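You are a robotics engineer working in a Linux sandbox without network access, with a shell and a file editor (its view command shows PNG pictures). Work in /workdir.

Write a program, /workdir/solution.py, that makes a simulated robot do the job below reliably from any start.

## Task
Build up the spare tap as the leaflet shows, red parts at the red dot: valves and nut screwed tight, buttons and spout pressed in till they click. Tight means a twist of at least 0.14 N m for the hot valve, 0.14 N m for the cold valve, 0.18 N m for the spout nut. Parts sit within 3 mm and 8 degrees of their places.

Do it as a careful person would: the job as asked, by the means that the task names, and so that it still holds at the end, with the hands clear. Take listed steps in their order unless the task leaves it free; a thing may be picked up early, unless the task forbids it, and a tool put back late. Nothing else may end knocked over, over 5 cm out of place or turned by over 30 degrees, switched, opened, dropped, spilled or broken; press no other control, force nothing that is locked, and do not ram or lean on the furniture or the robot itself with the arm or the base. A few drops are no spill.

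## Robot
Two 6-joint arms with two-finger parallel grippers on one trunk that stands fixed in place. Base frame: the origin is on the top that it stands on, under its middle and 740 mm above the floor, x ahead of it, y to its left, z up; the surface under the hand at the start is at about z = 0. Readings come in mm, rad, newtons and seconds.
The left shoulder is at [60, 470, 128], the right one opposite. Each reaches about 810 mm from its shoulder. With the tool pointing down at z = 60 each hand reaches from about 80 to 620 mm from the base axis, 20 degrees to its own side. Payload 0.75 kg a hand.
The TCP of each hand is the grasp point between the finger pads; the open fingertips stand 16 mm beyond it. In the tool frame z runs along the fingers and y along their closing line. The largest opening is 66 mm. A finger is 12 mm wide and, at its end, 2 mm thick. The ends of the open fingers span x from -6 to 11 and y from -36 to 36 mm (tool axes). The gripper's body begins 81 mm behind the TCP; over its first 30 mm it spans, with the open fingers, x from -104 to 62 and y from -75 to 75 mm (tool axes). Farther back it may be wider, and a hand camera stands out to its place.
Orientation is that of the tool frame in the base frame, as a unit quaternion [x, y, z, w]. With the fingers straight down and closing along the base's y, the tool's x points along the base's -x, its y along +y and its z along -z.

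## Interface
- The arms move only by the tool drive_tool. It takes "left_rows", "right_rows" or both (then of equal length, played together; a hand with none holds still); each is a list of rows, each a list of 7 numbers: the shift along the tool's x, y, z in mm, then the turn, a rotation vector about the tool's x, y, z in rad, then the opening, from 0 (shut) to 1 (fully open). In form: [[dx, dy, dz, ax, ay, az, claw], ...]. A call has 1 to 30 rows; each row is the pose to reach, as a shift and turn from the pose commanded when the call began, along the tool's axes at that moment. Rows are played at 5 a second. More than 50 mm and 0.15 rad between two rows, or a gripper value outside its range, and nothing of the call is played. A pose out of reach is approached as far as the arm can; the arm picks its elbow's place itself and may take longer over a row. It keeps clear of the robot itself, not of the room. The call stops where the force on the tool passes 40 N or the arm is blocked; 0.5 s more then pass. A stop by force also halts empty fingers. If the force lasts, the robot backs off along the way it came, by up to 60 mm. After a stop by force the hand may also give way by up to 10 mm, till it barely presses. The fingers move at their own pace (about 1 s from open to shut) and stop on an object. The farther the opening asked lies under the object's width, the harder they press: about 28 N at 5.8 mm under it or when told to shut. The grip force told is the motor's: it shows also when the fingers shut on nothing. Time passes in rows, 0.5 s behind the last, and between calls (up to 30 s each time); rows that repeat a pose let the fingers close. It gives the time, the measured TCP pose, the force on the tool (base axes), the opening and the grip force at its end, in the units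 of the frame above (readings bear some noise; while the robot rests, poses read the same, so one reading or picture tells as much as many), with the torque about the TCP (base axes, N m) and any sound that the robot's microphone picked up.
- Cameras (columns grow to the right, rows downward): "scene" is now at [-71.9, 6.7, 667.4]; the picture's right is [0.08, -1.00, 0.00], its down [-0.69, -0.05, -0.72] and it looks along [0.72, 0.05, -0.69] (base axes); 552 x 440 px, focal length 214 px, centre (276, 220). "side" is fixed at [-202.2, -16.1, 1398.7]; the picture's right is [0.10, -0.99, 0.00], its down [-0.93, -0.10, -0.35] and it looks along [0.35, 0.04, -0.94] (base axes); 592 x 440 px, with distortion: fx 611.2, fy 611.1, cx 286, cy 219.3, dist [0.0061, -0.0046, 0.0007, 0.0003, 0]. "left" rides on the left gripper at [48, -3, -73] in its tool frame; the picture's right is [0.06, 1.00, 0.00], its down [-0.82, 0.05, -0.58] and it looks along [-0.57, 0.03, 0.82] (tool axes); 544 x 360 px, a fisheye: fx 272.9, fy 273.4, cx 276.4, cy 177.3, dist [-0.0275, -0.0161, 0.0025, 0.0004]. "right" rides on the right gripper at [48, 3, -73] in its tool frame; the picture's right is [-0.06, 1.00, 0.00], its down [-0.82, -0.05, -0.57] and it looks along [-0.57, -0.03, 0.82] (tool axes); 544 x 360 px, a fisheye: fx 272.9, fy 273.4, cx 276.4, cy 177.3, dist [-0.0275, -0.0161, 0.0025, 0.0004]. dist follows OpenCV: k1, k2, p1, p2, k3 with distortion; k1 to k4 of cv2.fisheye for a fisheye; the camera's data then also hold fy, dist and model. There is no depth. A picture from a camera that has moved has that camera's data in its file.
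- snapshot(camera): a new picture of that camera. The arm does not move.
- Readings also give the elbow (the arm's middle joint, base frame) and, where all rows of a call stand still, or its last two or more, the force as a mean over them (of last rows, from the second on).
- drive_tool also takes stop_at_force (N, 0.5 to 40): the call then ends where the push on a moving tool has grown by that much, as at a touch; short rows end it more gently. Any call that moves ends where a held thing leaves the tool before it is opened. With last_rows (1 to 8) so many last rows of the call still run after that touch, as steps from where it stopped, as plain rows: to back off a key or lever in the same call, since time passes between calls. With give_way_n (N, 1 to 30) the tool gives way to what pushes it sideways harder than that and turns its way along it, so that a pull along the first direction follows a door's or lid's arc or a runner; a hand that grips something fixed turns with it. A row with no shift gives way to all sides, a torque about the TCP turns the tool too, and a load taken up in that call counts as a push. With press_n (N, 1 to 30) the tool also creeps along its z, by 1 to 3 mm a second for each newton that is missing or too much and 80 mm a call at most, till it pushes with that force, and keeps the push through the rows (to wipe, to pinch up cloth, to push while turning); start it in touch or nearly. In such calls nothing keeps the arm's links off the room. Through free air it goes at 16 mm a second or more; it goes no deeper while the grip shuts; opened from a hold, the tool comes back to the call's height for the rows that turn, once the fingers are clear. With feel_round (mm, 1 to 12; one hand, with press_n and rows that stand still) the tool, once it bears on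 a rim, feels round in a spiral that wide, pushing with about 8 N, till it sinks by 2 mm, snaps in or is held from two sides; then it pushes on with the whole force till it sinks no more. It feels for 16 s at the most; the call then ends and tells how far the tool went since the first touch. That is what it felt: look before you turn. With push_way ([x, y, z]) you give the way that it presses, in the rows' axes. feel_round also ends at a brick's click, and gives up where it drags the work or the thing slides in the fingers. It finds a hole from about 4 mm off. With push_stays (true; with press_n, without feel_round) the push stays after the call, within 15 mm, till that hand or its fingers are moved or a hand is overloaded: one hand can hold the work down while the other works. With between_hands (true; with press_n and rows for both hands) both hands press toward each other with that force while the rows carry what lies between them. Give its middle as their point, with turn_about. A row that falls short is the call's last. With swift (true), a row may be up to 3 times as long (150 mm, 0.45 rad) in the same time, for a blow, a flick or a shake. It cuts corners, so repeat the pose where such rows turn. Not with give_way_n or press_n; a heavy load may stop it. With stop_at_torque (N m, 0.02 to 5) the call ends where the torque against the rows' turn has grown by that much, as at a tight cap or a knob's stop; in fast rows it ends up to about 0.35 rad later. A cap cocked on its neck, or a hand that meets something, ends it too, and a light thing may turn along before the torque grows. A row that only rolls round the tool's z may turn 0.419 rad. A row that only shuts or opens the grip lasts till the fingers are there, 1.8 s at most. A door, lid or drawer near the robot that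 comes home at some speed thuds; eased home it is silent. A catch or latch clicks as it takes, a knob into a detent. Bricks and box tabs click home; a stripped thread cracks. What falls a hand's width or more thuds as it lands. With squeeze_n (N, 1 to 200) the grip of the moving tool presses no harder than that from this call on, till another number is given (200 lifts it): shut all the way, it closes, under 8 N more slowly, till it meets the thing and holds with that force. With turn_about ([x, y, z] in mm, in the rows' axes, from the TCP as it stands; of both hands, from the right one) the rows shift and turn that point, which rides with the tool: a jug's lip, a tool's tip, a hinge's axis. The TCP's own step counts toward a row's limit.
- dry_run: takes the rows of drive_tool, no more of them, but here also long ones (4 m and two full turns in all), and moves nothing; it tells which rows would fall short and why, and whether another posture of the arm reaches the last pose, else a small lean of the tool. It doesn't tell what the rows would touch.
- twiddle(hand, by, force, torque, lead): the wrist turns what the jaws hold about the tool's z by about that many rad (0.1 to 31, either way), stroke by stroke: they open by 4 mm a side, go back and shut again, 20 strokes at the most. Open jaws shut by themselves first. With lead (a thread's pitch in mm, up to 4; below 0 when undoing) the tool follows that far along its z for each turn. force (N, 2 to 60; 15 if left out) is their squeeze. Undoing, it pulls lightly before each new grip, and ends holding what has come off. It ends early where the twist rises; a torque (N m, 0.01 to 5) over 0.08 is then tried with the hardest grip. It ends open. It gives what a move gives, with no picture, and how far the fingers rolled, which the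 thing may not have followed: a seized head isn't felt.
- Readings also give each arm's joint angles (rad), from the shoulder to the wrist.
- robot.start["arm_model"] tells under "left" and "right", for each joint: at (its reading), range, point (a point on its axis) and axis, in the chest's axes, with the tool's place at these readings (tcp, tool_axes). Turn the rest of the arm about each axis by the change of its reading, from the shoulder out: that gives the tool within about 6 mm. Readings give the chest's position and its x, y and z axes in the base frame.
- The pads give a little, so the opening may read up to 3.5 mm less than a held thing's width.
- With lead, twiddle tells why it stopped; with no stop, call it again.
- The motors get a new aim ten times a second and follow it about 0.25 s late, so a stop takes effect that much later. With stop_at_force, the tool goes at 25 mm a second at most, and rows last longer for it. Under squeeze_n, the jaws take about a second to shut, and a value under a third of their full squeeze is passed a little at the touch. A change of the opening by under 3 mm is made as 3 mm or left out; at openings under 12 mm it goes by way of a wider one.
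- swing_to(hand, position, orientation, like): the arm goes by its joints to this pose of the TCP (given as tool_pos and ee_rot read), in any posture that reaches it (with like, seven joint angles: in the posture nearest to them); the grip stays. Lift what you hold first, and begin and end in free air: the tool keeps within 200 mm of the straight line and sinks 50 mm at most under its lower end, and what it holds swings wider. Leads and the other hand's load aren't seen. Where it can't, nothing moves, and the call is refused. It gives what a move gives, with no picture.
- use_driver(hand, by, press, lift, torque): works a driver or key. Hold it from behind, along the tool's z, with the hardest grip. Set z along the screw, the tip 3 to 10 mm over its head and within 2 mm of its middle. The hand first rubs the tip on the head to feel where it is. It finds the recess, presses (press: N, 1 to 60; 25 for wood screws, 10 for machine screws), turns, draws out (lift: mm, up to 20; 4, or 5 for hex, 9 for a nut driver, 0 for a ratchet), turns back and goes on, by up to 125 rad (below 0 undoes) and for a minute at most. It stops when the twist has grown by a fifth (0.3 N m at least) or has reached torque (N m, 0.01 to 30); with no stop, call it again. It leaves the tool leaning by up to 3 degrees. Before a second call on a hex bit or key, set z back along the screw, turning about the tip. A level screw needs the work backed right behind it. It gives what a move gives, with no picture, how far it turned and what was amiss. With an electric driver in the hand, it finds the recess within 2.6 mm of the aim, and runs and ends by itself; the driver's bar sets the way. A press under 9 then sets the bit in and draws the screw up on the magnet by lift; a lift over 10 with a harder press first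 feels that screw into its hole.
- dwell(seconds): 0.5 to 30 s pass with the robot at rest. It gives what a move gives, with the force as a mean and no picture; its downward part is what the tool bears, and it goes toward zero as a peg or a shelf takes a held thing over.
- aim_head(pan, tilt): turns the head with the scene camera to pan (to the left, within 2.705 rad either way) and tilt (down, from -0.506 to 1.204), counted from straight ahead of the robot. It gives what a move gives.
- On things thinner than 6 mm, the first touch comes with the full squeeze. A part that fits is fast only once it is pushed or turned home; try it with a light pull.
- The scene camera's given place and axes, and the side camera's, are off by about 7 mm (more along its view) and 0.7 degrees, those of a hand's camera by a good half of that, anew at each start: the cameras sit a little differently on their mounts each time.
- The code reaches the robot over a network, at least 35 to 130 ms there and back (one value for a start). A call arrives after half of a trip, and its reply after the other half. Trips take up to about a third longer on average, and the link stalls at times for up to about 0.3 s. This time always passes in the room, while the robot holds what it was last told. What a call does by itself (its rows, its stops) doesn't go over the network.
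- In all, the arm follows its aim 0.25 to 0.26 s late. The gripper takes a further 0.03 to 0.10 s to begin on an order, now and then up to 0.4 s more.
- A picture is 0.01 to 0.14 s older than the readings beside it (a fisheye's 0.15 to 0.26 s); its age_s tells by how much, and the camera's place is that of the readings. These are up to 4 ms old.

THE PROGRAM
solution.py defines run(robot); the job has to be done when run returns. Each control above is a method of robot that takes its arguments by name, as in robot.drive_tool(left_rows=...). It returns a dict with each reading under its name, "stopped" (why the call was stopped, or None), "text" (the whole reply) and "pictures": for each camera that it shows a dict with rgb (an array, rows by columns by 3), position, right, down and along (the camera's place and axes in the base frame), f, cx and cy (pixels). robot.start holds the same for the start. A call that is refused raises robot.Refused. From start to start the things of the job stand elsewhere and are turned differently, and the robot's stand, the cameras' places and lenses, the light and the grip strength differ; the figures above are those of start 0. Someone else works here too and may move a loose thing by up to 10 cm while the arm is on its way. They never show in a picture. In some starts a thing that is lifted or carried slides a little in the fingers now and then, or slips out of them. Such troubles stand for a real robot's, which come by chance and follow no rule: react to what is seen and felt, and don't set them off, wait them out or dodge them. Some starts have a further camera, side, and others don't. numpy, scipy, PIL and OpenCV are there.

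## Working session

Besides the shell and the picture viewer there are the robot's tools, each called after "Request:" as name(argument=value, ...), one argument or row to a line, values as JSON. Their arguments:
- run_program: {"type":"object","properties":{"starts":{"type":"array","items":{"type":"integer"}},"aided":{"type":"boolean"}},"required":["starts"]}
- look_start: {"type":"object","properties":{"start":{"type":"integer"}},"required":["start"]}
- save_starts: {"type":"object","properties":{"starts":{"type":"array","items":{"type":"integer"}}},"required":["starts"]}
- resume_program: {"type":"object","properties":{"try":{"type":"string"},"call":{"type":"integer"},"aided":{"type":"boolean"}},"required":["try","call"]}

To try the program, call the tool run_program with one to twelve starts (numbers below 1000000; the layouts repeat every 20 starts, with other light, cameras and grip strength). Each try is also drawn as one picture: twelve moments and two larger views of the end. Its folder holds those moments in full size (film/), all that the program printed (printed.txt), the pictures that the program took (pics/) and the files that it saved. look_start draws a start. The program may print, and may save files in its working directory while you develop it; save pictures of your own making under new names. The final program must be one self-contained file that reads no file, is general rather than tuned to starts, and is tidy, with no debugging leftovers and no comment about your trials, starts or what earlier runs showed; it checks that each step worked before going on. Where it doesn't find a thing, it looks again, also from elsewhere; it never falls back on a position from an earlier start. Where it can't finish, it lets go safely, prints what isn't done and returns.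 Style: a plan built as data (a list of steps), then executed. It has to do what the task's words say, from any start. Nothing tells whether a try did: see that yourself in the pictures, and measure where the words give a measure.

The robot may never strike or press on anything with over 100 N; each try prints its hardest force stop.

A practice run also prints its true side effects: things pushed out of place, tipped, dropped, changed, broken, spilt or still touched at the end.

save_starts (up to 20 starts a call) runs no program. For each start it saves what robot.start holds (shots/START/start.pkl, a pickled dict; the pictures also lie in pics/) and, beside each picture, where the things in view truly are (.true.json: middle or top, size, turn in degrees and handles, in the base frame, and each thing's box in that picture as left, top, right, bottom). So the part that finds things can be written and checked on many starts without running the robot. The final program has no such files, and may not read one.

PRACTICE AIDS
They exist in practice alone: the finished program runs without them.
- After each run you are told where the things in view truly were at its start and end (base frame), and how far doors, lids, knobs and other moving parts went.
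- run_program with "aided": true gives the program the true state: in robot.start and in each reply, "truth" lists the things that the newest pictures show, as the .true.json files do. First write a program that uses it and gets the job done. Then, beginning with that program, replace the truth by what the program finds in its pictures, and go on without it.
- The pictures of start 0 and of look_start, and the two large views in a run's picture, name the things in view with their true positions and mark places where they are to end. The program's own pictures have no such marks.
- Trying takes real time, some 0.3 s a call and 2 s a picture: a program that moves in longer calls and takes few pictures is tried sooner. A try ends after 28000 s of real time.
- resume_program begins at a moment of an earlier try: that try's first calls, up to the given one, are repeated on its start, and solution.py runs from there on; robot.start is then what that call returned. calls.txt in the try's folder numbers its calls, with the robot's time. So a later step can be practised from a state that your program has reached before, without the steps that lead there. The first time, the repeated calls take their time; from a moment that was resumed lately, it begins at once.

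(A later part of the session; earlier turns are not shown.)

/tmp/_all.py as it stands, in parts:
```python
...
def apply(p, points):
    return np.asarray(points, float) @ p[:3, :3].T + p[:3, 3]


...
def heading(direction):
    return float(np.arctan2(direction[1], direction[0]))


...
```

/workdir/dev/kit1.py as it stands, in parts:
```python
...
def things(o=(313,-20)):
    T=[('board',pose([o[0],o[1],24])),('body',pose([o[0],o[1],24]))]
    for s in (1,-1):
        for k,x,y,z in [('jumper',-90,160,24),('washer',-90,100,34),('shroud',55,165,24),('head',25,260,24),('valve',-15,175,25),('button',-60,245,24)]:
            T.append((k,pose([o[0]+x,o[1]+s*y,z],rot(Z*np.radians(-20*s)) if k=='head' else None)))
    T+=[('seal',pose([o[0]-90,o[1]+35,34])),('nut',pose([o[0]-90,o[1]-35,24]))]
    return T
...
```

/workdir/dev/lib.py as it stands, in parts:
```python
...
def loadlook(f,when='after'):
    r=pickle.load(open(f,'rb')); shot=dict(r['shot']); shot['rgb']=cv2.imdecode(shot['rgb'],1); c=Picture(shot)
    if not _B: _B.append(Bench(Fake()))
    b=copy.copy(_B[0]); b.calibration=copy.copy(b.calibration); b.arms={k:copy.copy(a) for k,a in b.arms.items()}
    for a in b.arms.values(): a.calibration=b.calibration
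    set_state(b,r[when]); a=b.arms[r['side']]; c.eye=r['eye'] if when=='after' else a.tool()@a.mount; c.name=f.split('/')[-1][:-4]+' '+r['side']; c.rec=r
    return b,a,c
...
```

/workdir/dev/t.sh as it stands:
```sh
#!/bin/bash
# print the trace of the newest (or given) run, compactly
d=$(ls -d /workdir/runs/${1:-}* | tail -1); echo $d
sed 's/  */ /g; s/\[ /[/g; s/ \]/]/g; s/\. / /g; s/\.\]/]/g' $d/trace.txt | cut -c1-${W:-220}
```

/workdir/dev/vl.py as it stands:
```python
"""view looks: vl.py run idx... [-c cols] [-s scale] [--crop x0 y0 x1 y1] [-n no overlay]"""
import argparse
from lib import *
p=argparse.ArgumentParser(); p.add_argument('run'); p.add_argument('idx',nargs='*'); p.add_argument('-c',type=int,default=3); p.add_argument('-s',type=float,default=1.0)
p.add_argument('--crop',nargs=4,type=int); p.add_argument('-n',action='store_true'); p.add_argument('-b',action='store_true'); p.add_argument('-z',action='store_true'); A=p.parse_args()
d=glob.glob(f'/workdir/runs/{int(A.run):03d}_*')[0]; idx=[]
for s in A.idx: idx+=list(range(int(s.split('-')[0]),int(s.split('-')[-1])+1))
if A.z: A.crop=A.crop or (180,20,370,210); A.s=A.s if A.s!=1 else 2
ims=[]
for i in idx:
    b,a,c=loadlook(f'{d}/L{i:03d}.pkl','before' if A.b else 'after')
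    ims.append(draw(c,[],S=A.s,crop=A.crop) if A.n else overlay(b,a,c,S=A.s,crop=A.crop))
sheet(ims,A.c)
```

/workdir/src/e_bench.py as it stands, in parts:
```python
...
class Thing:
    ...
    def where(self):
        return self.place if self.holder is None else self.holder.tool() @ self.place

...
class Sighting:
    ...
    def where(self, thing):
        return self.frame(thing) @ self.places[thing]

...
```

```bash
cd /workdir && dev/t.sh | cut -c1-170 | head -150
```

```text
/workdir/runs/045_start0
checkpoint 8 after call 346
STEP 8 shroud over the cold valve
 travel r c348 to[50.9 -162.4 63.1] yaw150 miss[1.4 2.4 6.8] elbow1.77
 L87 r c349 m0.29 corr[-0.1 0.1 0.1] F[0.6 -0.5 1.3] cpu0.2 | shroud m0.36/178 at[55.1 -164.8 0] tilt[0 -0.1] yaw0 true[55 -165 -0.2] -90.0 0
 L88 r c351 m0.29 corr[0.3 0.1 -0.1] F[-0.2 0.6 0.6] cpu0.2 | shroud m0.33/224 at[55 -164.8 0.1] tilt[0.1 -0.2] yaw0 true[55 -165 -0.2] -90.0 0
 trim True c358 miss[-0.6 0.4 -0.4]
 jaws 0 -> 36.7 grip 28.5
 L89 r c361 m0.27 corr[-0.4 -0 0.1] F[1.1 -0.1 -2.7] cpu0.2 | shroud m0.31/202 at[52.8 -166.8 22.2] tilt[1.5 -0.3] yaw-0 hand[-6 -0.2 32.7] true[54 -167 21.8] -90.0 1
 travel r c363 to[13.6 -74.5 164.5] yaw15 miss[-1.4 0 8.7] elbow0.94
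 L90 r c364 m0.27 corr[-0.1 0.5 0.4] F[3.5 4.2 -0.6] cpu0.3 | shroud m0.30/202 at[10.6 -75.5 123.2] tilt[-0.2 0.6] yaw-135 hand[-6.3 -0.1 32.6] true[10 -75 122.8] 135.0 2
 L91 r c366 m0.29 corr[0 0.1 0.3] F[3.1 4.5 0.8] cpu0.3 | shroud m0.31/200 at[9.7 -76.6 82.4] tilt[0.8 0.4] yaw-135 hand[-6.2 0 32.7] true[9 -77 81.8] 135.0 3
 peck c367 step[0 1.1 -4.3] -> [11.1 -75.9 78.6] F[2.6 2.3 0]
 peck c368 step[-1.4 0.4 -10.5] -> [10.4 -75.1 74.3] F[2.2 2.4 1]
 peck c369 step[-0.4 -0.1 -1.2] -> [9.1 -76.2 70.7] F[3 2.4 0.2]
 peck c370 step[0.6 0.8 -13.6] -> [10.3 -74.9 62.9] F[0.2 1.2 0.6]
 peck c371 step[-0.3 -0.5 -1.2] -> [10 -75.5 60.6] F[-0.5 -0.9 -0.8]
 peck c372 step[0.1 0.2 -1.2] -> [9.9 -75.4 61.6] F[0.6 -0.7 0.4]
 L92 r c373 m0.29 corr[0.1 0.2 0.1] F[0.6 -0.7 0.4] cpu0.2 | shroud m0.31/190 at[10.3 -75.2 61.7] tilt[-1 -0.5] yaw-135 hand[-6.4 -0.1 32.6] true[9 -76 61.8] 135.0 1
 peck c374 step[-0.4 0.1 -1.2] -> [9.8 -76.1 61.3] F[-0.9 -0.7 1.1]
 peck c375 step[0.2 0.6 -1.2] -> [10.8 -74.4 60] F[-0.3 1.4 0.2]
 peck c376 step[-0.5 -0.3 -1.2] -> [10.6 -74.9 59.5] F[-0.5 0.4 1.2]
 L93 r c377 m0.29 corr[-0.2 0.1 0.1] F[-0.5 0.4 1.2] cpu0.3 | shroud m0.31/186 at[10.4 -74.8 59.5] tilt[-0.8 -0.3] yaw-135 hand[-6.5 -0.1 32.6] true[9 -75 59.8] 135.0 1
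 L94 r c380 m0.30 corr[0.1 0 -0] F[0 0 -1] cpu0.3 | shroud m0.32/164 at[9.9 -75.1 58.4] tilt[-0.5 0.2] yaw-135 true[9 -75 57.8] 135.0 0
checkpoint 9 after call 380
STEP 9 shroud over the hot valve
 travel r c381 to[-111.7 -318.1 206.8] yaw40 miss[-1 -0.7 -2.9] elbow2.08
 travel l c382 to[56.7 163.6 64.4] yaw-45 miss[0.6 -0.1 6.9] elbow1.51
 L95 l c383 m0.33 corr[-0.7 1.4 -0] F[1.1 -0.4 0] cpu0.2 | shroud m0.34/205 at[55.2 165.5 0.1] tilt[0.1 -0.1] yaw0 true[55 165 -0.2] -90.0 0
 L96 l c385 m0.33 corr[-0.1 0.5 -0.1] F[0.3 -0.2 1.6] cpu0.2 | shroud m0.35/244 at[55.2 165.5 0.2] tilt[0.2 -0.1] yaw0 true[55 165 -0.2] -90.0 0
 trim True c387 miss[0.2 0.2 0.6]
 jaws 0 -> 37.1 grip 27.8
 L97 l c390 m0.29 corr[-0.1 0.2 0.1] F[0.1 0.7 -2.4] cpu0.2 | shroud m0.30/233 at[54 167 21.9] tilt[1.3 -1.8] yaw0 hand[1.6 0.1 33.5] true[54 166 20.8] -90.0 1
 travel l c391 to[10.7 72.3 165.4] yaw-90 miss[0.3 2.1 5.2] elbow0.93
 L98 l c392 m0.21 corr[0.5 -0.5 0.5] F[-1.4 2.6 -1.5] cpu0.4 | shroud m0.29/234 at[10.6 71.8 127.8] tilt[0.5 -0] yaw-45 hand[1.2 0.2 33.1] true[11 72 124.8] -135.0 1
 L99 l c394 m0.23 corr[0.1 0.3 0.2] F[1.2 -2.9 -0.5] cpu0.3 | shroud m0.30/234 at[10.6 74 84.3] tilt[0.8 -1.2] yaw-46 hand[1.3 0 33.3] true[11 74 82.8] -135.0 1
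 peck c395 step[-0.1 0.1 -5.7] -> [10.1 75.3 76.6] F[2.9 -4.3 1.5]
 peck c396 step[0.4 -1.2 -8] -> [10.4 74.8 71.3] F[3 -2.9 0.4]
 peck c397 step[0.2 -0.7 -13.7] -> [9.9 74 60.1] F[2.7 -1.7 -1.3]
 L100 l c398 m0.25 corr[-0.1 -0.3 0.4] F[2.7 -1.7 -1.3] cpu0.3 | shroud m0.29/208 at[9.8 73.6 60.5] tilt[-0.3 0.4] yaw-46 hand[1.2 0 33.2] true[10 74 58.8] -135.0 1
 peck c399 step[0.3 0.3 -1.2] -> [10.4 73.2 60.2] F[2.2 -2.7 1.2]
 L101 l c400 m0.24 corr[0 0.2 -0.1] F[2.2 -2.7 1.2] cpu0.3 | shroud m0.30/209 at[10.4 73.4 60] tilt[0 0.5] yaw-45 hand[1.2 -0.1 33.3] true[10 74 58.8] -135.0 1
 L102 l c403 m0.25 corr[-0.1 0.1 -0] F[-1.5 2.4 -1.5] cpu0.3 | shroud m0.30/189 at[10.3 73.8 59.4] tilt[-0 -0] yaw-45 true[10 74 57.8] -136.0 0
checkpoint 10 after call 403
STEP 10 cross head onto the hot valve
 travel l c404 to[26.3 257.4 49.8] yaw-65 miss[1.5 -0.5 2.6] elbow1.93
 L103 l c405 m0.26 corr[-1.5 0.2 -0.1] F[0.5 0.6 1.2] cpu0.2 | head m0.21/168 at[25.4 260.1 0.1] tilt[-0 0] yaw-19 true[25 260 -0.1] -110.0 0
 L104 l c407 m0.22 corr[-0.2 0.3 -0.2] F[0.5 -0.6 2.4] cpu0.2 | head m0.16/206 at[25.4 260 0.1] tilt[-0 -0.1] yaw-19 true[25 260 -0.1] -110.0 0
 trim True c412 miss[0.1 0.3 -0.8]
 jaws 0 -> 22.8 grip 28.2
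 L105 l c415 m0.33 corr[-0.2 0.1 0.1] F[0 0.3 -2.5] cpu0.2 | head m0.19/172 at[22.8 262.5 26] tilt[0.7 -1.5] yaw-20 hand[3.7 0.1 21] true[22 262 25.9] -110.0 1
 travel l c416 to[13 71.2 153] yaw-44 miss[1.5 1.4 3.6] elbow1.00
 L106 l c417 m0.25 corr[0.4 0 0.1] F[-3.3 4.2 -2.3] cpu0.4 | head m0.18/172 at[9 72.8 128.7] tilt[0.9 -1.2] yaw-1 hand[3.9 0.1 20.9] true[9 72 127.9] -90.0 0
 L107 l c419 m0.25 corr[0.1 -0.1 0.1] F[3.3 -4.6 0.8] cpu0.3 | head m0.17/173 at[9.6 73.6 116.8] tilt[0.9 -1.3] yaw-1 hand[4 0.1 20.9] true[10 73 115.9] -89.0 0
 peck c420 step[0.6 0.1 -4.8] -> [10.8 74 113.1] F[2.5 -5.1 0.9]
 peck c421 step[-0.6 -0.2 -10.5] -> [10.3 74.8 108.9] F[0.8 -1.6 0.1]
 peck c422 step[-0.1 -0.6 -1.2] -> [10.8 74.2 111.5] F[1.1 0.3 0.5]
 peck c423 step[-0.3 -0.3 -1.2] -> [10.9 74 112.7] F[0.3 -0.8 0.9]
 L108 l c424 m0.26 corr[0.1 -0 0.1] F[0.3 -0.8 0.9] cpu0.3 | head m0.14/173 at[10.9 73.9 112.8] tilt[-0.5 0.4] yaw-0 hand[4.1 -0 20.9] true[11 74 111.9] -89.0 2
 peck c425 step[-0.7 -0.2 -1.2] -> [10.5 74.4 110.8] F[1.5 -1.2 1.4]
 peck c426 step[-0.2 -0.6 -1.2] -> [10.5 73.7 112.2] F[0.2 0.4 1.3]
 peck c427 step[0.5 0.6 -1.2] -> [10.8 74 110.9] F[-0.2 0.1 6.2]
 L109 l c428 m0.27 corr[-0.1 -0 0.1] F[-0.2 0.1 6.2] cpu0.3 | head m0.15/174 at[10.7 74 111] tilt[0.1 0.3] yaw-0 hand[4.2 -0.1 20.9] true[11 73 110.9] -89.0 2
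 peck c429 step[-2.2 -1.6 0] -> [10 73.1 115.2] F[-1.7 4.1 8]
 L110 l c430 m0.26 corr[0 0.2 0] F[-1.7 4.1 8] cpu0.3 | head m0.16/172 at[10 73.3 115.3] tilt[0.2 0.1] yaw-1 hand[4.2 -0.1 20.8] true[10 73 114.9] -89.0 1
 peck c431 step[-0 -0.2 0] -> [9.2 73.8 111.2] F[1 1.2 5.7]
 peck c432 step[0.8 0.1 -1.2] -> [9.7 73.9 111] F[0.7 1.1 8.9]
 L111 l c433 m0.26 corr[0.1 0 0] F[0.7 1.1 8.9] cpu0.3 | head m0.17/173 at[9.7 73.9 111.2] tilt[0.8 -0.4] yaw-0 hand[4.3 -0.1 20.7] true[10 73 109.9] -88.0 1
 peck c434 step[2.5 -1.5 0] -> [12.9 70.5 117.4] F[0.1 0.1 13.7]
 L112 l c435 m0.26 corr[0 0.1 0] F[0.1 0.1 13.7] cpu0.3 | head m0.15/172 at[12.8 70.7 117.7] tilt[1.1 -0.5] yaw-1 hand[4.4 -0.2 20.4] true[13 70 116.9] -89.0 1
 peck c436 step[-2 4.1 1.2] -> [9.3 75.5 105.2] F[1.6 -1.7 0.7]
 peck c437 step[0.8 -2.1 -13.5] -> [11 74.6 93] F[0.4 0.2 7.1]
 L113 l c438 m0.26 corr[-0.1 0.3 0] F[0.4 0.2 7.1] cpu0.3 | head m0.16/163 at[10.8 74.9 92.9] tilt[0.3 -0.8] yaw-1 hand[4.5 -0.2 20.5] true[11 74 91.9] -89.0 1
 L114 l c441 m0.21 corr[0.3 -0 -0] F[-1.4 2.7 -1.2] cpu0.3 | head m0.14/149 at[10.6 75 93] tilt[0.4 -0.4] yaw2 true[11 74 91.9] -88.0 0
checkpoint 11 after call 441
STEP 11 cross head onto the cold valve
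 travel l c442 to[-115.7 361.5 204.5] yaw-40 miss[1.8 0.7 -0.8] elbow2.09
 travel r c443 to[27.5 -261.3 49.6] yaw-25 miss[-0.2 0.1 1.5] elbow2.05
 L115 r c444 m0.28 corr[-0.8 0.7 -0.1] F[1.1 -0.1 1.5] cpu0.2 | head m0.26/163 at[25.6 -260 -0.2] tilt[0.1 -0.1] yaw20 true[25 -260 -0.1] -70.0 0
 L116 r c446 m0.23 corr[-0.1 0.2 -0] F[0.5 1 1.1] cpu0.2 | head m0.20/194 at[25.6 -260.1 -0.2] tilt[0.1 -0.1] yaw20 true[25 -260 -0.1] -70.0 0
 trim True c448 miss[-0.4 0.8 0.6]
 jaws 0 -> 23.8 grip 28.5
 L117 r c451 m0.35 corr[-0.3 0.3 -0.2] F[0.5 0.4 -3] cpu0.2 | head m0.22/159 at[25.6 -261.4 29.1] tilt[4.3 -1.4] yaw21 hand[3.4 0.1 18.9] true[26 -262 28.9] -69.0 5
 travel r c452 to[10.8 -75.7 150.3] yaw44 miss[-1.2 2.1 2.4] elbow1.38
 L118 r c453 m0.28 corr[-0.3 0.2 0.3] F[-1.9 -2.7 -1.9] cpu0.4 | head m0.21/159 at[10 -79 129] tilt[0.8 0.7] yaw89 hand[3.4 0.1 19] true[10 -80 128.9] 0.0 2
 L119 r c455 m0.28 corr[0.3 0.1 0.1] F[2.2 4.4 0.1] cpu0.3 | head m0.23/158 at[10.9 -77.6 119.4] tilt[0.2 -0.3] yaw89 hand[3.2 0.2 19.2] true[10 -79 118.9] 0.0 1
 peck c456 step[-1.9 1.1 -8.2] -> [8.4 -75.7 115] F[2.5 4.6 1.6]
 peck c457 step[0.5 -0.4 -1.2] -> [8.8 -75.1 113.7] F[3.2 3.4 0]
 peck c458 step[0.2 -1.4 -11.9] -> [9.6 -75 107.6] F[4.2 4.4 1.8]
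 peck c459 step[-0.4 -1.1 -1.2] -> [9.9 -75.3 107.7] F[4.3 6.1 1.9]
 peck c460 step[-0.5 -0.7 -1.2] -> [10.3 -75.8 109.8] F[5 4.8 8.8]
 L120 r c461 m0.28 corr[-0.3 -0 -0.1] F[5 4.8 8.8] cpu0.3 | head m0.23/158 at[10.2 -75.6 109.4] tilt[-1.2 -1.8] yaw89 hand[3 0.2 19.5] true[9 -77 109.9] 0.0 1
 peck c462 step[-1.1 -0.7 0] -> [7.8 -76.1 110] F[2.5 4.3 2.7]
 peck c463 step[0.8 -0.6 -1.2] -> [9.3 -76.1 110] F[4.3 4.8 5.7]
 peck c464 step[-0.1 -0.1 -1.2] -> [8.8 -76.2 110.1] F[4.6 5.7 7.3]
 L121 r c465 m0.29 corr[0.5 -0 0] F[4.6 5.7 7.3] cpu0.3 | head m0.23/158 at[9.4 -76.1 110] tilt[-0.8 -1.5] yaw89 hand[2.8 0.1 19.7] true[9 -77 109.9] 0.0 1
 peck c466 step[-0.1 -0.5 0] -> [9.7 -76.1 110] F[4.9 5.8 8.2]
 L122 r c467 m0.29 corr[-0.1 -0 -0] F[4.9 5.8 8.2] cpu0.3 | head m0.23/158 at[9.8 -76.1 109.9] tilt[-0.9 -1.4] yaw89 hand[2.7 0.1 19.8] true[9 -77 109.9] 0.0 1
 peck c468 step[0.1 0.6 0] -> [8.1 -76.1 110] F[3.5 4.9 3.3]
 peck c469 step[0.9 -0.8 -1.2] -> [10.3 -76 109.5] F[3.4 5.5 11.6]
 L123 r c470 m0.29 corr[-0 0 0] F[3.4 5.5 11.6] cpu0.3 | head m0.23/157 at[10.4 -75.9 109.3] tilt[-0.6 -1] yaw89 hand[2.6 0.1 19.9] true[10 -77 109.9] 0.0 1
 peck c471 step[-0 -0.7 0.6] -> [10.2 -76.1 109.6] F[4.2 7.1 11.3]
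 L124 r c472 m0.29 corr[0.1 0 -0] F[4.2 7.1 11.3] cpu0.3 | head m0.23/157 at[10.4 -76 109.5] tilt[-1 -1.1] yaw89 hand[2.5 0 20] true[9 -77 109.9] 0.0 1
 peck c473 step[0.3 -1.4 0.6] -> [10.1 -76.1 109.6] F[4.9 8.9 11.1]
 L125 r c474 m0.28 corr[0.1 0.1 0] F[4.9 8.9 11.1] cpu0.3 | head m0.24/157 at[10.3 -76 109.5] tilt[-0.9 -1.1] yaw90 hand[2.3 -0 20.2] true[9 -77 109.9] 0.0 1
 peck c475 step[0.5 -0.2 0.5] -> [8.1 -76.1 109.9] F[3.7 6.1 5.6]
 L126 r c476 m0.27 corr[0.4 0.1 0.1] F[3.7 6.1 5.6] cpu0.3 | head m0.22/156 at[8.7 -75.9 109.9] tilt[-0.7 -0.5] yaw90 hand[2.2 -0.1 20.3] true[7 -77 110.9] 0.0 1
SETBACK the head doesn't go in
checkpoint 11_0 after call 476
 travel r c479 to[10 -75.7 151.7] yaw45 miss[-0.2 0.6 1.6] elbow1.35
 L127 r c480 m0.25 corr[-1 0.2 0] F[1.6 3.7 0.9] cpu0.4 | head m0.23/156 at[8.3 -76.7 129.5] tilt[-0.3 -0.8] yaw89 hand[2 -0 20.5] true[7 -78 130.9] 0.0 2
 L128 r c482 m0.27 corr[0.2 -0 -0] F[1.5 0.2 1.4] cpu0.3 | head m0.24/155 at[8.9 -76.3 122.1] tilt[-0.3 -0.7] yaw89 hand[1.9 -0.1 20.6] true[8 -78 122.9] 0.0 2
 peck c483 step[0 0.1 -10.8] -> [10 -76 114] F[0.6 0.3 0.4]
 peck c484 step[-1 -0.2 -12.2] -> [10.9 -74.8 103.3] F[3.5 3.7 2.6]
 peck c485 step[-1.9 -1.4 -12.5] -> [8.5 -74.8 91.8] F[4.4 6.4 3.4]
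 L129 r c486 m0.25 corr[1.1 0.2 0.4] F[4.4 6.4 3.4] cpu0.3 | head m0.21/142 at[9.7 -74.6 92] tilt[-0.5 -0.7] yaw90 hand[1.8 -0.1 20.8] true[7 -76 92.9] 0.0 2
 L130 r c489 m0.23 corr[-0.8 -0.3 -0.5] F[0.8 0 -1.5] cpu0.3 | head m0.17/148 at[9.3 -75.9 93.1] tilt[-0.1 -0.8] yaw88 true[9 -76 91.9] -3.0 0
checkpoint 12 after call 489
STEP 12 blue button pressed in
 travel r c490 to[-58.3 -243.3 48.3] yaw45 miss[-0.7 1.1 -1.6] elbow2.25
 L131 r c491 m0.31 corr[-0.2 0.6 -0] F[1 0.5 0.5] cpu0.2 | button m0.29/56 at[-60 -244.8 -0] tilt[0 0] yaw-0 true[-60 -245 0.3] -90.0 0
 L132 r c493 m0.33 corr[-0.2 0.3 -0.2] F[1 -0.3 1.5] cpu0.2 | button m0.31/73 at[-60 -244.9 -0] tilt[0 0] yaw-0 true[-60 -245 0.3] -90.0 0
 trim True c495 miss[0.8 0.3 0.4]
 jaws 0 -> 17.0 grip 28.1
 L133 r c498 m0.37 corr[0 0.2 -0.1] F[0.8 -0.1 -1.9] cpu0.2 | button m0.37/50 at[-60.2 -245.4 30.5] tilt[0.7 0.5] yaw-0 hand[1.6 -0.1 17.6] true[-61 -246 30.3] -90.0 0
 travel r c499 to[9.5 -75.5 149] yaw44 miss[0.6 3 4] elbow1.35
 L134 r c500 m0.24 corr[0.4 0.6 0.1] F[-2.4 -2.5 -1.4] cpu0.3 | button m0.34/50 at[8.1 -79 127] tilt[1.5 1.6] yaw-0 hand[1.9 -0.1 18] true[8 -79 128.3] -91.0 1
 L135 r c502 m0.25 corr[-0.1 -0.1 -0.1] F[2.6 4.1 0.9] cpu0.3 | button m0.34/50 at[9.3 -77.9 119.1] tilt[0.2 0.2] yaw-1 hand[1.9 -0.1 18] true[9 -79 119.3] -91.0 3
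 peck c503 step[-0.7 1.6 -7.7] -> [8.5 -75 115.8] F[1.5 1.7 0.4]
 peck c504 step[-0.1 -0.8 -1.2] -> [8.3 -75.6 115.5] F[2.1 2.6 2]
 peck c505 step[0.2 -0.3 -1.2] -> [7.7 -75.9 116.5] F[1 1.5 0.9]
 L136 r c506 m0.24 corr[0.2 0.1 0] F[1 1.5 0.9] cpu0.3 | button m0.34/50 at[7.9 -75.9 116.6] tilt[-0.4 -0.5] yaw-1 hand[2 -0.1 18] true[7 -77 117.3] -91.0 4
 peck c507 step[0.1 -0.5 -1.2] -> [8.6 -75.5 115.4] F[2.3 3 3.2]
 peck c508 step[0.1 -0.6 -1.2] -> [7.7 -77.3 116.5] F[2.1 2.4 6.1]
 L137 r c509 m0.25 corr[-0.1 0.1 -0.1] F[2.1 2.4 6.1] cpu0.3 | button m0.32/50 at[7.6 -77.2 116.4] tilt[-0.4 -0.6] yaw-0 hand[2 -0.1 17.9] true[7 -78 117.3] -91.0 4
 peck c510 step[0.7 1.1 0] -> [7.9 -76.7 116.9] F[1.3 0.8 1.9]
 L138 r c511 m0.25 corr[-0 0 -0.1] F[1.3 0.8 1.9] cpu0.2 | button m0.33/50 at[7.9 -76.8 116.9] tilt[-0.5 -0.7] yaw-0 hand[2 -0.1 17.9] true[7 -77 117.3] -91.0 4
 peck c512 step[-0.8 0.6 -1.2] -> [7.9 -76.7 116.9] F[1 0.3 1]
 peck c513 step[1.4 0.2 -1.2] -> [8.8 -75.2 116.4] F[0.2 0.9 1.4]
 peck c514 step[-0.9 0.2 -1.2] -> [8.1 -76.2 116.1] F[-0.2 0.2 1]
 L139 r c515 m0.25 corr[0.1 -0 -0] F[-0.2 0.2 1] cpu0.3 | button m0.34/50 at[8.2 -76.3 116.2] tilt[-0.3 -0.4] yaw-1 hand[2 -0.1 17.8] true[8 -77 116.3] -91.0 4
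 peck c516 step[0.5 1.1 -1.2] -> [9.4 -74.9 115] F[-0.1 -0.5 3.2]
 peck c517 step[-0.9 -2.5 -1.2] -> [9.7 -75.5 112.3] F[2.6 3.5 8.1]
 L140 r c518 m0.25 corr[0.1 -0 0] F[2.6 3.5 8.1] cpu0.3 | button m0.34/50 at[9.8 -75.6 112.3] tilt[-0.5 -0.4] yaw-1 hand[2 -0.1 17.8] true[9 -76 113.3] -91.0 4
 L141 r c521 m0.22 corr[-0.1 0.2 -0.1] F[0.3 0 -2.1] cpu0.3 | button m0.26/60 at[9.7 -75.3 113.3] tilt[0.5 0.2] yaw-1 true[10 -76 113.3] -91.0 0
 jaws 0 -> 0.0 grip 21.7
 trim True c524 miss[-0.9 -0.5 1.3]
 peck c525 step[-0.9 -0.5 -8.7] -> [12.1 -71.4 126.7] F[1 0.4 0.2]
 bear 4 F[-1 -1.1 4.6] T[0.1 0 -0.1] at[12 -71.7 124.7] w0.0
 bear 6 F[-0.4 -1 4.6] T[0.9 -0.5 -0.1] at[11.7 -72 124.7] w0.0
```

```bash
cd /workdir && dev/t.sh | cut -c1-170 | sed -n '151,260p'
```

```text
 bear 7 F[0.6 1.1 5.9] T[-1.1 0.3 -0.2] at[11.7 -72.1 124.7] w0.0
 bear 8 F[0 0.1 9.6] T[-0.1 0.5 0] at[11.8 -72.2 124.6] w0.0
 bear 10 F[-0.2 0.2 10.6] T[-0.6 0.4 -0.3] at[11.8 -72.2 124.6] w0.0
 bear 12 F[0.6 1.1 10.1] T[-0.8 0.8 0.1] at[11.8 -72.2 124.6] w0.0
 bear 13 F[-0.7 -1.5 12.8] T[-0.7 0.2 0.1] at[12 -71.9 124.4] w0.0
 bear 14 F[0.6 0.3 14.9] T[-0.7 0.5 0.2] at[12 -72 124.4] w0.0
 [534 drive_tool] heard: snap
 bear 16 F[1.9 3.4 13.7] T[-1 1.2 -0.1] at[11.6 -71.9 123.7] w0.0
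 bear 8 F[-0.5 -1.3 14.3] T[-1.6 1.1 0.1] at[11.6 -71.8 123.6] w0.0
 bear 2 F[-1.4 -2.2 0.5] T[0.4 -0.5 0.1] at[11.6 -72.2 123.8] w0.0
 bear 0 F[0 -0.4 0.8] T[0.6 -0.5 0] at[11.5 -72.3 123.9] w0.0
 jaws 40 -> 40.1 grip 0.0
 L142 r c540 m0.20 corr[0.2 0.1 -0.3] F[-0.1 0.7 -1.2] cpu0.3 | button m0.20/54 at[9.4 -75.5 111.4] tilt[0.1 0.1] yaw-1 true[10 -76 111.3] -91.0 0
checkpoint 13 after call 540
STEP 13 red button pressed in
 travel r c541 to[-111.7 -318.2 206.9] yaw40 miss[1.4 1.9 -4.9] elbow2.08
 travel l c542 to[-58.5 242.5 48.3] yaw-60 miss[1.3 -1 1.4] elbow2.12
 L143 l c543 m0.19 corr[-0.9 -0.5 0.3] F[1 0.5 1.7] cpu0.2 | button m0.03/60 at[-59.7 244.6 0] tilt[-0 0] yaw-0 true[-68 187 0.3] -85.0 0
SETBACK the button isn't where it was
checkpoint 13_0 after call 543
TRUTH [('index button', array([-68., 187., 6]), -85.0, 0), ('index button', array([10., -76., 117]), -91.0, 0)]
 travel l c547 to[-65.8 186 48.3] yaw-25 miss[0.1 -0.4 2.1] elbow1.96
 L144 l c548 m0.28 corr[-0.4 0 0.1] F[1.2 0.1 2.8] cpu0.2 | button m0.32/61 at[-67.4 187.4 0] tilt[0 0] yaw5 true[-68 187 0.3] -85.0 0
 L145 l c550 m0.29 corr[-0.2 -0 -0.1] F[0.6 -0.7 1.6] cpu0.2 | button m0.30/80 at[-67.4 187.4 0.1] tilt[0 0] yaw5 true[-68 187 0.3] -85.0 0
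 trim True c553 miss[0.2 0.3 0.1]
 jaws 0 -> 16.7 grip 28.2
 L146 l c556 m0.27 corr[-0.2 -0 0.2] F[-0.3 -0.7 -2.1] cpu0.2 | button m0.33/54 at[-69 187.3 28.1] tilt[0.9 -0.5] yaw5 hand[2.3 -0.1 18.2] true[-69 187 28.3] -85.0 0
 travel l c557 to[10.9 71.2 150.8] yaw-76 miss[-0.5 0.9 3.7] elbow1.02
 L147 l c558 m0.20 corr[0.5 0.5 0.4] F[-1.5 5 -1.5] cpu0.4 | button m0.27/53 at[11.3 73.3 128.9] tilt[0.4 -2.7] yaw-46 hand[2.5 -0.1 18.6] true[11 73 129.3] -136.0 0
 L148 l c560 m0.21 corr[0.2 -0.1 0.2] F[3.2 -5.4 1] cpu0.3 | button m0.24/53 at[10.3 72.1 119.4] tilt[0.3 -1.5] yaw-46 hand[2.5 -0.1 18.6] true[10 72 119.3] -136.0 1
 peck c561 step[0.4 1.2 -6.8] -> [10.7 74.2 113.8] F[2.7 -3.3 1.2]
 L149 l c562 m0.21 corr[0.1 -0.1 0.1] F[2.7 -3.3 1.2] cpu0.3 | button m0.28/53 at[10.9 74.2 113.9] tilt[-0.3 -0.6] yaw-46 hand[2.6 -0 18.5] true[10 74 114.3] -136.0 3
 L150 l c565 m0.19 corr[0.1 -0.1 -0.2] F[-2.3 4 -1.6] cpu0.3 | button m0.20/60 at[10.5 74.3 112.9] tilt[-0.1 -0.6] yaw-45 true[10 74 113.3] -138.0 0
 jaws 0 -> 0.0 grip 22.4
 trim True c568 miss[0.2 0.2 -0.1]
 peck c569 step[0.2 0.2 -10.1] -> [12.2 71.6 125.1] F[2.1 -3.5 8.7]
 bear 4 F[-0.7 -0.6 7.7] T[1.8 1.1 -0.3] at[12.7 71.1 125.2] w0.0
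 bear 6 F[0.3 1 6.5] T[1.1 0.2 -0.2] at[12.7 71.1 125.2] w0.0
 bear 7 F[1.3 -1.1 6.9] T[2.1 0.1 0.3] at[12.6 71.1 125.2] w0.0
 bear 8 F[-1.5 1.8 5.5] T[0.8 0.8 -0.1] at[12.8 71.1 125.2] w0.0
 bear 10 F[0.3 -1.3 7.4] T[0.5 -0.2 0.3] at[12.6 71.2 125.2] w0.0
 bear 12 F[-2.5 1.7 5.9] T[-0.4 -0.6 0.4] at[12.1 71.6 125.2] w0.0
 bear 13 F[1.1 -1.8 13.3] T[-0.6 -0.3 0] at[11.8 72.1 125.1] w0.0
 bear 14 F[1.1 -0.3 13.2] T[1.1 -0.3 0.1] at[11.8 72.2 125.2] w0.0
 bear 16 F[0.3 0.2 14.3] T[1.8 0.3 -0.2] at[12 71.8 125.2] w0.0
 bear 18 F[0.3 -0.3 16.5] T[1.2 0.6 0.2] at[12.6 71.7 124.8] w0.0
 [580 drive_tool] heard: snap
 bear 19 F[1 -1.4 18.9] T[1.9 0.9 0] at[12 71.8 124] w0.0
 bear 10 F[-1.7 2.5 11.1] T[0.3 -0.4 -0.4] at[11.9 71.8 124] w0.0
 bear 2 F[0.4 0.6 6] T[-0.3 -0.1 -0.2] at[11.9 71.8 124] w0.0
 bear 0 F[-0.2 -0.3 1] T[0.2 0.2 0] at[11.2 72.9 124.1] w0.0
 jaws 40 -> 40.1 grip 0.1
 L151 l c586 m0.20 corr[0.3 0.2 -0] F[-2.3 4 -1.7] cpu0.3 | button m0.20/58 at[10.1 74.2 111.6] tilt[0.4 -0.7] yaw-45 true[10 74 111.3] -138.0 0
checkpoint 14 after call 586
STEP 14 spout pressed in
 travel l c587 to[-116 361.7 204.5] yaw-40 miss[0.7 -0.6 -2.3] elbow2.09
 travel r c588 to[111.6 -285.2 108.4] yaw90 miss[-1.4 0.2 0.2] elbow1.79
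 L152 r c589 m0.22 corr[-0.9 0.9 0.1] F[-1.2 -0.5 -0.2] cpu0.3 | spout m0.21/177 at[111.9 -246.2 0.9] tilt[-0.5 2.7] yaw-88 true[107 -186 92] -177.0 3
 L153 r c591 m0.20 corr[-0.9 0.4 0.1] F[-2.3 -0.2 -0.2] cpu0.3 | spout m0.21/206 at[112.1 -246.5 0.9] tilt[-0.7 2.7] yaw-88 true[107 -186 92] -177.0 3
 trim True c592 miss[0.2 -0.5 0.1]
 jaws 0 -> 16.0 grip 28.2
 L154 r c595 m0.32 corr[-0.3 0.1 0] F[0.3 0.6 -2.9] cpu0.3 | spout m0.21/192 at[112 -251.2 49] tilt[-0.5 5.2] yaw-88 hand[39 -0.2 97.9] true[107 -186 140] -175.0 3
 travel r c596 to[10.1 -3 191.3] yaw59 miss[-1.4 0.6 5.7] elbow1.30
 L155 r c597 m0.22 corr[0 0.6 0.1] F[3.2 4.3 0.4] cpu0.4 | spout m0.23/192 at[12.4 -0.6 83.5] tilt[-1.1 -2.2] yaw-119 hand[35.3 -0.1 96] true[39 46 176] 152.0 2
 L156 r c599 m0.23 corr[0.7 0.1 0] F[-1.2 -3 -1.5] cpu0.3 | spout m0.22/193 at[8.8 -3.9 73.1] tilt[0.3 0.4] yaw-120 hand[35.8 0.2 95.9] true[37 47 164] 151.0 1
 peck c600 step[1.2 2.8 -7.2] -> [13.4 5.1 72.6] F[1.7 2.7 7.5]
 L157 r c601 m0.24 corr[-0.1 0 -0.1] F[1.7 2.7 7.5] cpu0.3 | spout m0.22/194 at[12.4 3.3 72.4] tilt[-0.1 -0.5] yaw-120 hand[37.6 -0.1 95.3] true[40 52 164] 151.0 0
 peck c602 step[-1.5 -2.6 0] -> [9.2 -2.3 64.3] F[1.3 2.9 -0.2]
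 peck c603 step[0.8 1.4 -7.9] -> [8.4 -1.1 50.2] F[1.9 3.4 0.4]
 peck c604 step[1.6 0.4 -3.8] -> [9.4 -1.3 46.8] F[2.7 3.7 -0.7]
 peck c605 step[0.6 0.6 -10.9] -> [10.3 0.8 38.9] F[0.7 2.4 1.3]
 peck c606 step[-0.1 -0.8 -1.2] -> [9.5 -0.9 39.8] F[0.7 2.2 -0.5]
 peck c607 step[-0.1 -0.1 -1.2] -> [9.6 -0.8 38.9] F[1.7 1.2 1.3]
 L158 r c608 m0.28 corr[0.3 -0.1 -0.2] F[1.7 1.2 1.3] cpu0.3 | spout m0.16/168 at[8.8 -2.6 38.2] tilt[0.4 0.3] yaw-120 hand[39.7 0 95] true[33 51 131] 157.0 0
 travel r c611 to[-101.1 -130.9 148.9] yaw45 miss[1.4 -1.3 -3.6] elbow2.15
 L159 r c612 m0.17 corr[0.3 -0.3 -0.5] F[1 2 0.6] cpu0.3 | spout m0.17/106 at[9.9 -0.5 36.5] tilt[-0.4 -0.3] yaw-121 true[34 54 128] 157.0 3
 travel r c613 to[-30.9 22.8 146.5] yaw-31 miss[2 -0.7 1] elbow0.77
 L160 r c614 m0.20 corr[1.1 -0.3 0.9] F[-0.6 -5.5 -0.8] cpu0.3 | spout m0.03/167 at[9.9 -0.5 36.5] tilt[-0.4 -0.3] yaw-121 true[34 54 128] 157.0 3
SETBACK the spout isn't where it was
checkpoint 14_0 after call 614
TRUTH [('swan neck spout', array([34., 54., 128]), 157.0, 3)]
```

View /workdir/runs/045_start0/film.png

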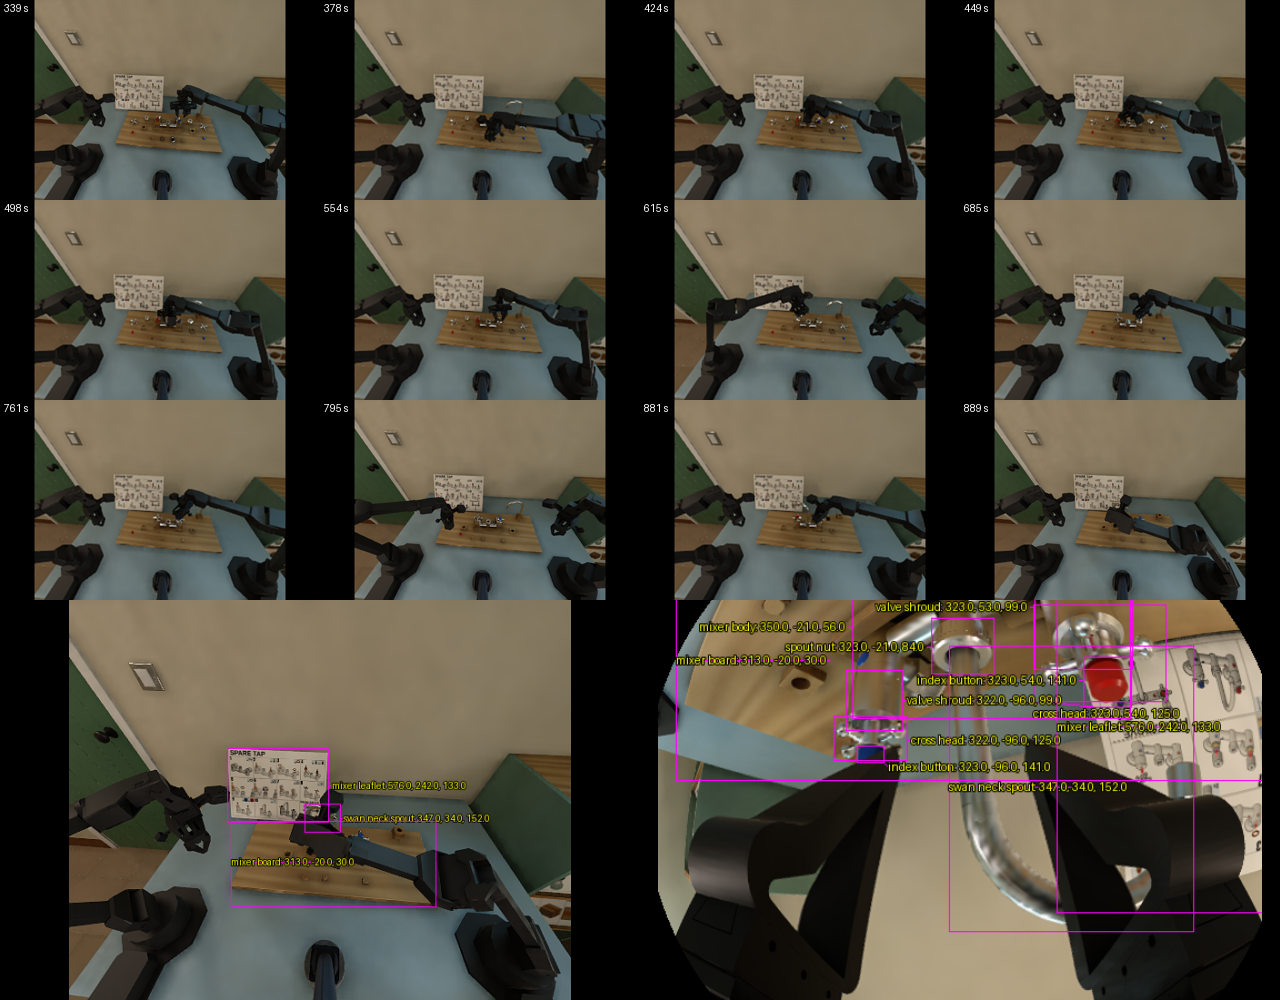

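```bash
cd /workdir/dev && export OMP_NUM_THREADS=1 OPENBLAS_NUM_THREADS=1 && python3 vl.py 45 152 155 158 159 160 142 -s 1.0 -c 3
```

```text
(no output)
```

View /workdir/v/a.png

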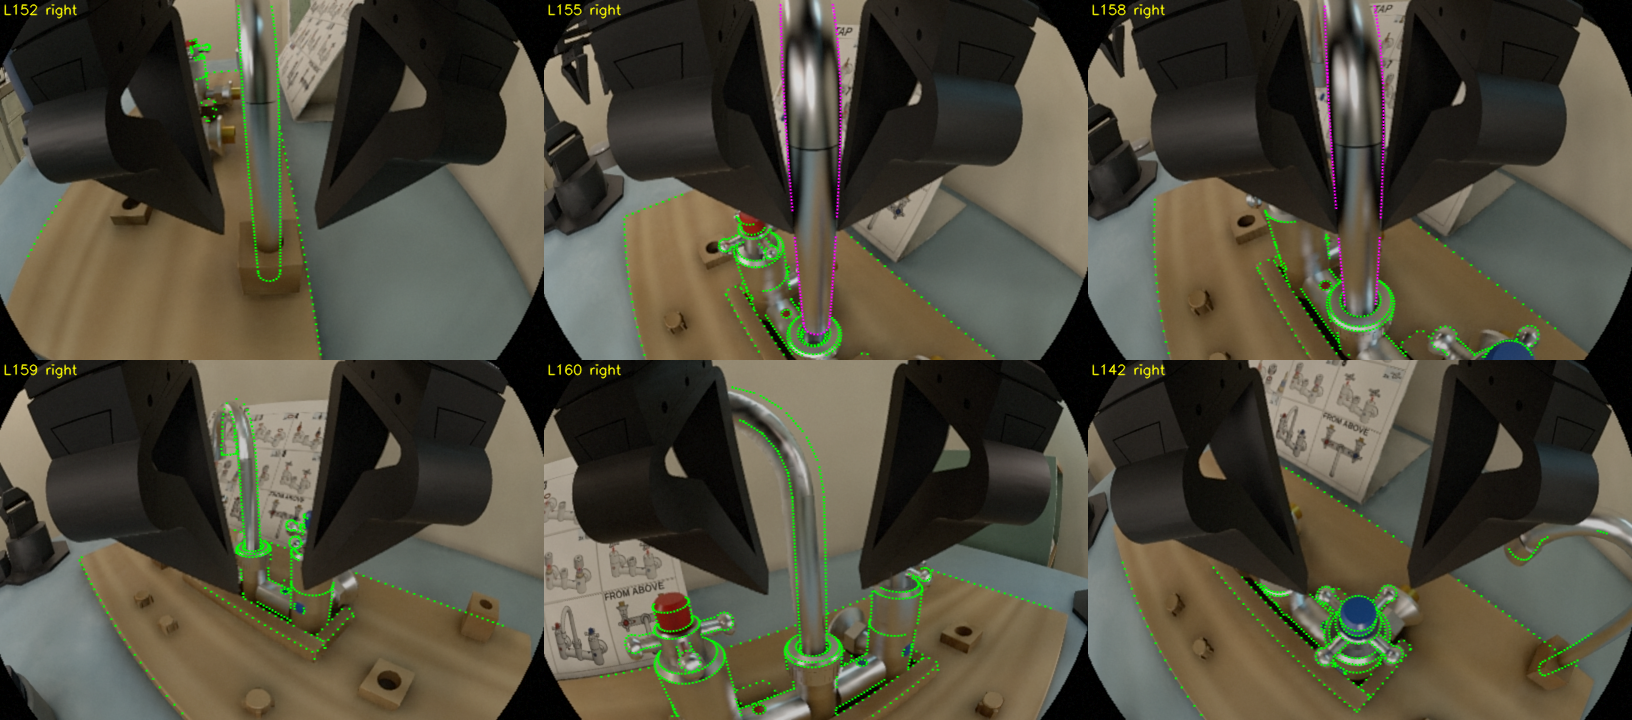

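```bash
cd /workdir/dev && export OMP_NUM_THREADS=1 OPENBLAS_NUM_THREADS=1 && cat > q1.py <<'E'
from lib import *
run=sys.argv[1]; d=glob.glob(f'/workdir/runs/{int(run):03d}_*')[0]
for i in map(int,sys.argv[2:]):
    b,a,c=loadlook(f'{d}/L{i:03d}.pkl')
    s=f'L{i} {a.side[0]} body{b.body.place[:3,3]} yaw{np.degrees(heading(b.body.place[:3,0])):.2f} tilt{np.degrees(b.body.place[:2,2])*10} ports@112 {apply(b.body.place,[0,-75,112])[:2]}{apply(b.body.place,[0,75,112])[:2]}'
    for t in b.things:
        if t.kind in('valve',) : s+=f' {t.kind}{apply(t.where(),[0,0,64])}'
    p=b.things[c.rec['focus']]; s+=f' | {p.kind}{p.where()[:3,3]}'
    print(s)
E
python3 q1.py 45 87 90 91 93 94 98 99 102 106 107 109 113 114 118 119 120 123 126 127 128 129 130 134 140 141; python3 vl.py 45 107 119 123 129 -s 2.2 -c 2 --crop 110 0 440 230
```

```text
L87 r body[ 9.8 -0.3  0.3] yaw-0.24 tilt[-0.8 -1.9] ports@112 [  9.3 -75.7][ 9.9 74.3] valve[  9.2  74.3 111.9] valve[  9.6 -75.3 113. ] | shroud[  55.1 -164.8    0. ]
L90 r body[10.  -0.2  0.3] yaw-0.22 tilt[-0.8 -1.6] ports@112 [  9.6 -75.5][10.2 74.5] valve[  9.2  74.3 111.9] valve[  9.6 -75.3 113. ] | shroud[ 10.6 -75.5 123.2]
L91 r body[10.2 -0.2  0.3] yaw-0.25 tilt[-0.8 -1.5] ports@112 [  9.7 -75.5][10.4 74.5] valve[  9.2  74.3 111.9] valve[  9.6 -75.3 113. ] | shroud[  9.7 -76.6  82.4]
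L93 r body[10.4 -0.2  0.3] yaw-0.27 tilt[-0.4 -1.5] ports@112 [  9.9 -75.5][10.6 74.5] valve[  9.2  74.3 111.9] valve[  9.4 -75.4 113. ] | shroud[ 10.4 -74.8  59.5]
L94 r body[10.3 -0.2  0.3] yaw-0.30 tilt[-0.3 -1.5] ports@112 [  9.9 -75.5][10.7 74.5] valve[  9.2  74.3 111.9] valve[  9.3 -75.5 113. ] | shroud[  9.9 -75.1  58.4]
L98 l body[10.5 -0.3  0.3] yaw-0.26 tilt[-0.  -1.7] ports@112 [ 10.1 -75.7][10.8 74.3] valve[  9.2  74.3 111.9] valve[  9.4 -75.5 113. ] | shroud[ 10.6  71.8 127.8]
L99 l body[10.3 -0.7  0.3] yaw-0.22 tilt[-0.2 -2.2] ports@112 [ 10.  -76.1][10.5 73.9] valve[  9.3  74.1 111.9] valve[  9.5 -75.5 113. ] | shroud[10.6 74.  84.3]
L102 l body[ 9.9 -0.8  0.2] yaw-0.25 tilt[-0.  -2.2] ports@112 [  9.6 -76.2][10.3 73.8] valve[ 10.1  74.1 111.9] valve[  9.6 -75.5 113. ] | shroud[10.3 73.8 59.4]
L106 l body[ 9.9 -0.8  0.2] yaw-0.25 tilt[-0.1 -2.4] ports@112 [  9.5 -76.2][10.2 73.8] valve[ 10.1  74.1 111.9] valve[  9.6 -75.5 113. ] | head[  9.   72.8 128.7]
L107 l body[ 9.9 -0.8  0.2] yaw-0.29 tilt[-0.  -2.7] ports@112 [  9.5 -76.3][10.2 73.7] valve[ 10.1  74.1 111.9] valve[  9.6 -75.5 113. ] | head[  9.6  73.6 116.8]
L109 l body[ 9.7 -0.9  0.2] yaw-0.33 tilt[ 0.1 -3.2] ports@112 [  9.3 -76.5][10.2 73.5] valve[ 10.1  74.1 111.9] valve[  9.6 -75.5 113. ] | head[ 10.7  74.  111. ]
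L113 l body[ 9.7 -1.   0.3] yaw-0.44 tilt[ 0.3 -4.2] ports@112 [  9.2 -76.8][10.4 73.2] valve[ 10.1  74.1 111.9] valve[  9.6 -75.5 113. ] | head[10.8 74.9 92.9]
L114 l body[ 9.8 -1.   0.3] yaw-0.49 tilt[ 0.5 -4.4] ports@112 [  9.2 -76.8][10.5 73.2] valve[ 10.1  74.1 111.9] valve[  9.6 -75.5 113. ] | head[10.6 75.  93. ]
L118 r body[ 9.7 -0.8  0.3] yaw-0.52 tilt[ 0.3 -4.3] ports@112 [  9.1 -76.7][10.4 73.3] valve[ 10.1  74.1 111.9] valve[  9.6 -75.5 113. ] | head[ 10. -79. 129.]
L119 r body[ 9.7 -0.7  0.3] yaw-0.53 tilt[ 0.  -4.3] ports@112 [  9.  -76.5][10.4 73.5] valve[ 10.1  74.1 111.9] valve[  9.6 -75.5 113. ] | head[ 10.9 -77.6 119.4]
L120 r body[ 9.9 -0.6  0.3] yaw-0.54 tilt[-0.3 -4.2] ports@112 [  9.2 -76.4][10.6 73.6] valve[ 10.1  74.1 111.9] valve[  9.6 -75.5 113. ] | head[ 10.2 -75.6 109.4]
L123 r body[10.  -0.5  0.3] yaw-0.59 tilt[-0.8 -4. ] ports@112 [  9.1 -76.3][10.6 73.7] valve[ 10.1  74.1 111.9] valve[  9.6 -75.5 113. ] | head[ 10.4 -75.9 109.3]
L126 r body[10.1 -0.6  0.3] yaw-0.65 tilt[-1.5 -3.9] ports@112 [  8.9 -76.3][10.6 73.7] valve[ 10.1  74.1 111.9] valve[  9.6 -75.5 113. ] | head[  8.7 -75.9 109.9]
L127 r body[10.  -0.6  0.3] yaw-0.65 tilt[-1.5 -3.9] ports@112 [  8.9 -76.3][10.6 73.7] valve[ 10.1  74.1 111.9] valve[  9.6 -75.5 113. ] | head[  8.3 -76.7 129.5]
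L128 r body[10.  -0.5  0.3] yaw-0.63 tilt[-1.6 -3.9] ports@112 [  8.9 -76.3][10.6 73.7] valve[ 10.1  74.1 111.9] valve[  9.6 -75.5 113. ] | head[  8.9 -76.3 122.1]
L129 r body[10.  -0.5  0.3] yaw-0.70 tilt[-2.  -3.7] ports@112 [  8.7 -76.2][10.5 73.8] valve[ 10.1  74.1 111.9] valve[  9.6 -75.6 113. ] | head[  9.7 -74.6  92. ]
L130 r body[10.  -0.5  0.3] yaw-0.72 tilt[-2.  -3.8] ports@112 [  8.7 -76.2][10.6 73.7] valve[ 10.1  74.1 111.9] valve[  9.6 -75.6 113. ] | head[  9.3 -75.9  93.1]
L134 r body[10.  -0.6  0.4] yaw-0.72 tilt[-2.1 -3.9] ports@112 [  8.6 -76.3][10.5 73.7] valve[ 10.1  74.1 111.9] valve[  9.6 -75.6 113. ] | button[  8.1 -79.  127. ]
L140 r body[10.1 -0.3  0.4] yaw-0.76 tilt[-2.6 -3.6] ports@112 [  8.6 -76. ][10.6 74. ] valve[ 10.1  74.1 111.9] valve[  9.6 -75.6 113. ] | button[  9.8 -75.6 112.3]
L141 r body[10.1 -0.4  0.4] yaw-0.75 tilt[-2.7 -3.8] ports@112 [  8.6 -76.1][10.6 73.9] valve[ 10.1  74.1 111.9] valve[  9.6 -75.6 113. ] | button[  9.7 -75.3 113.3]
```

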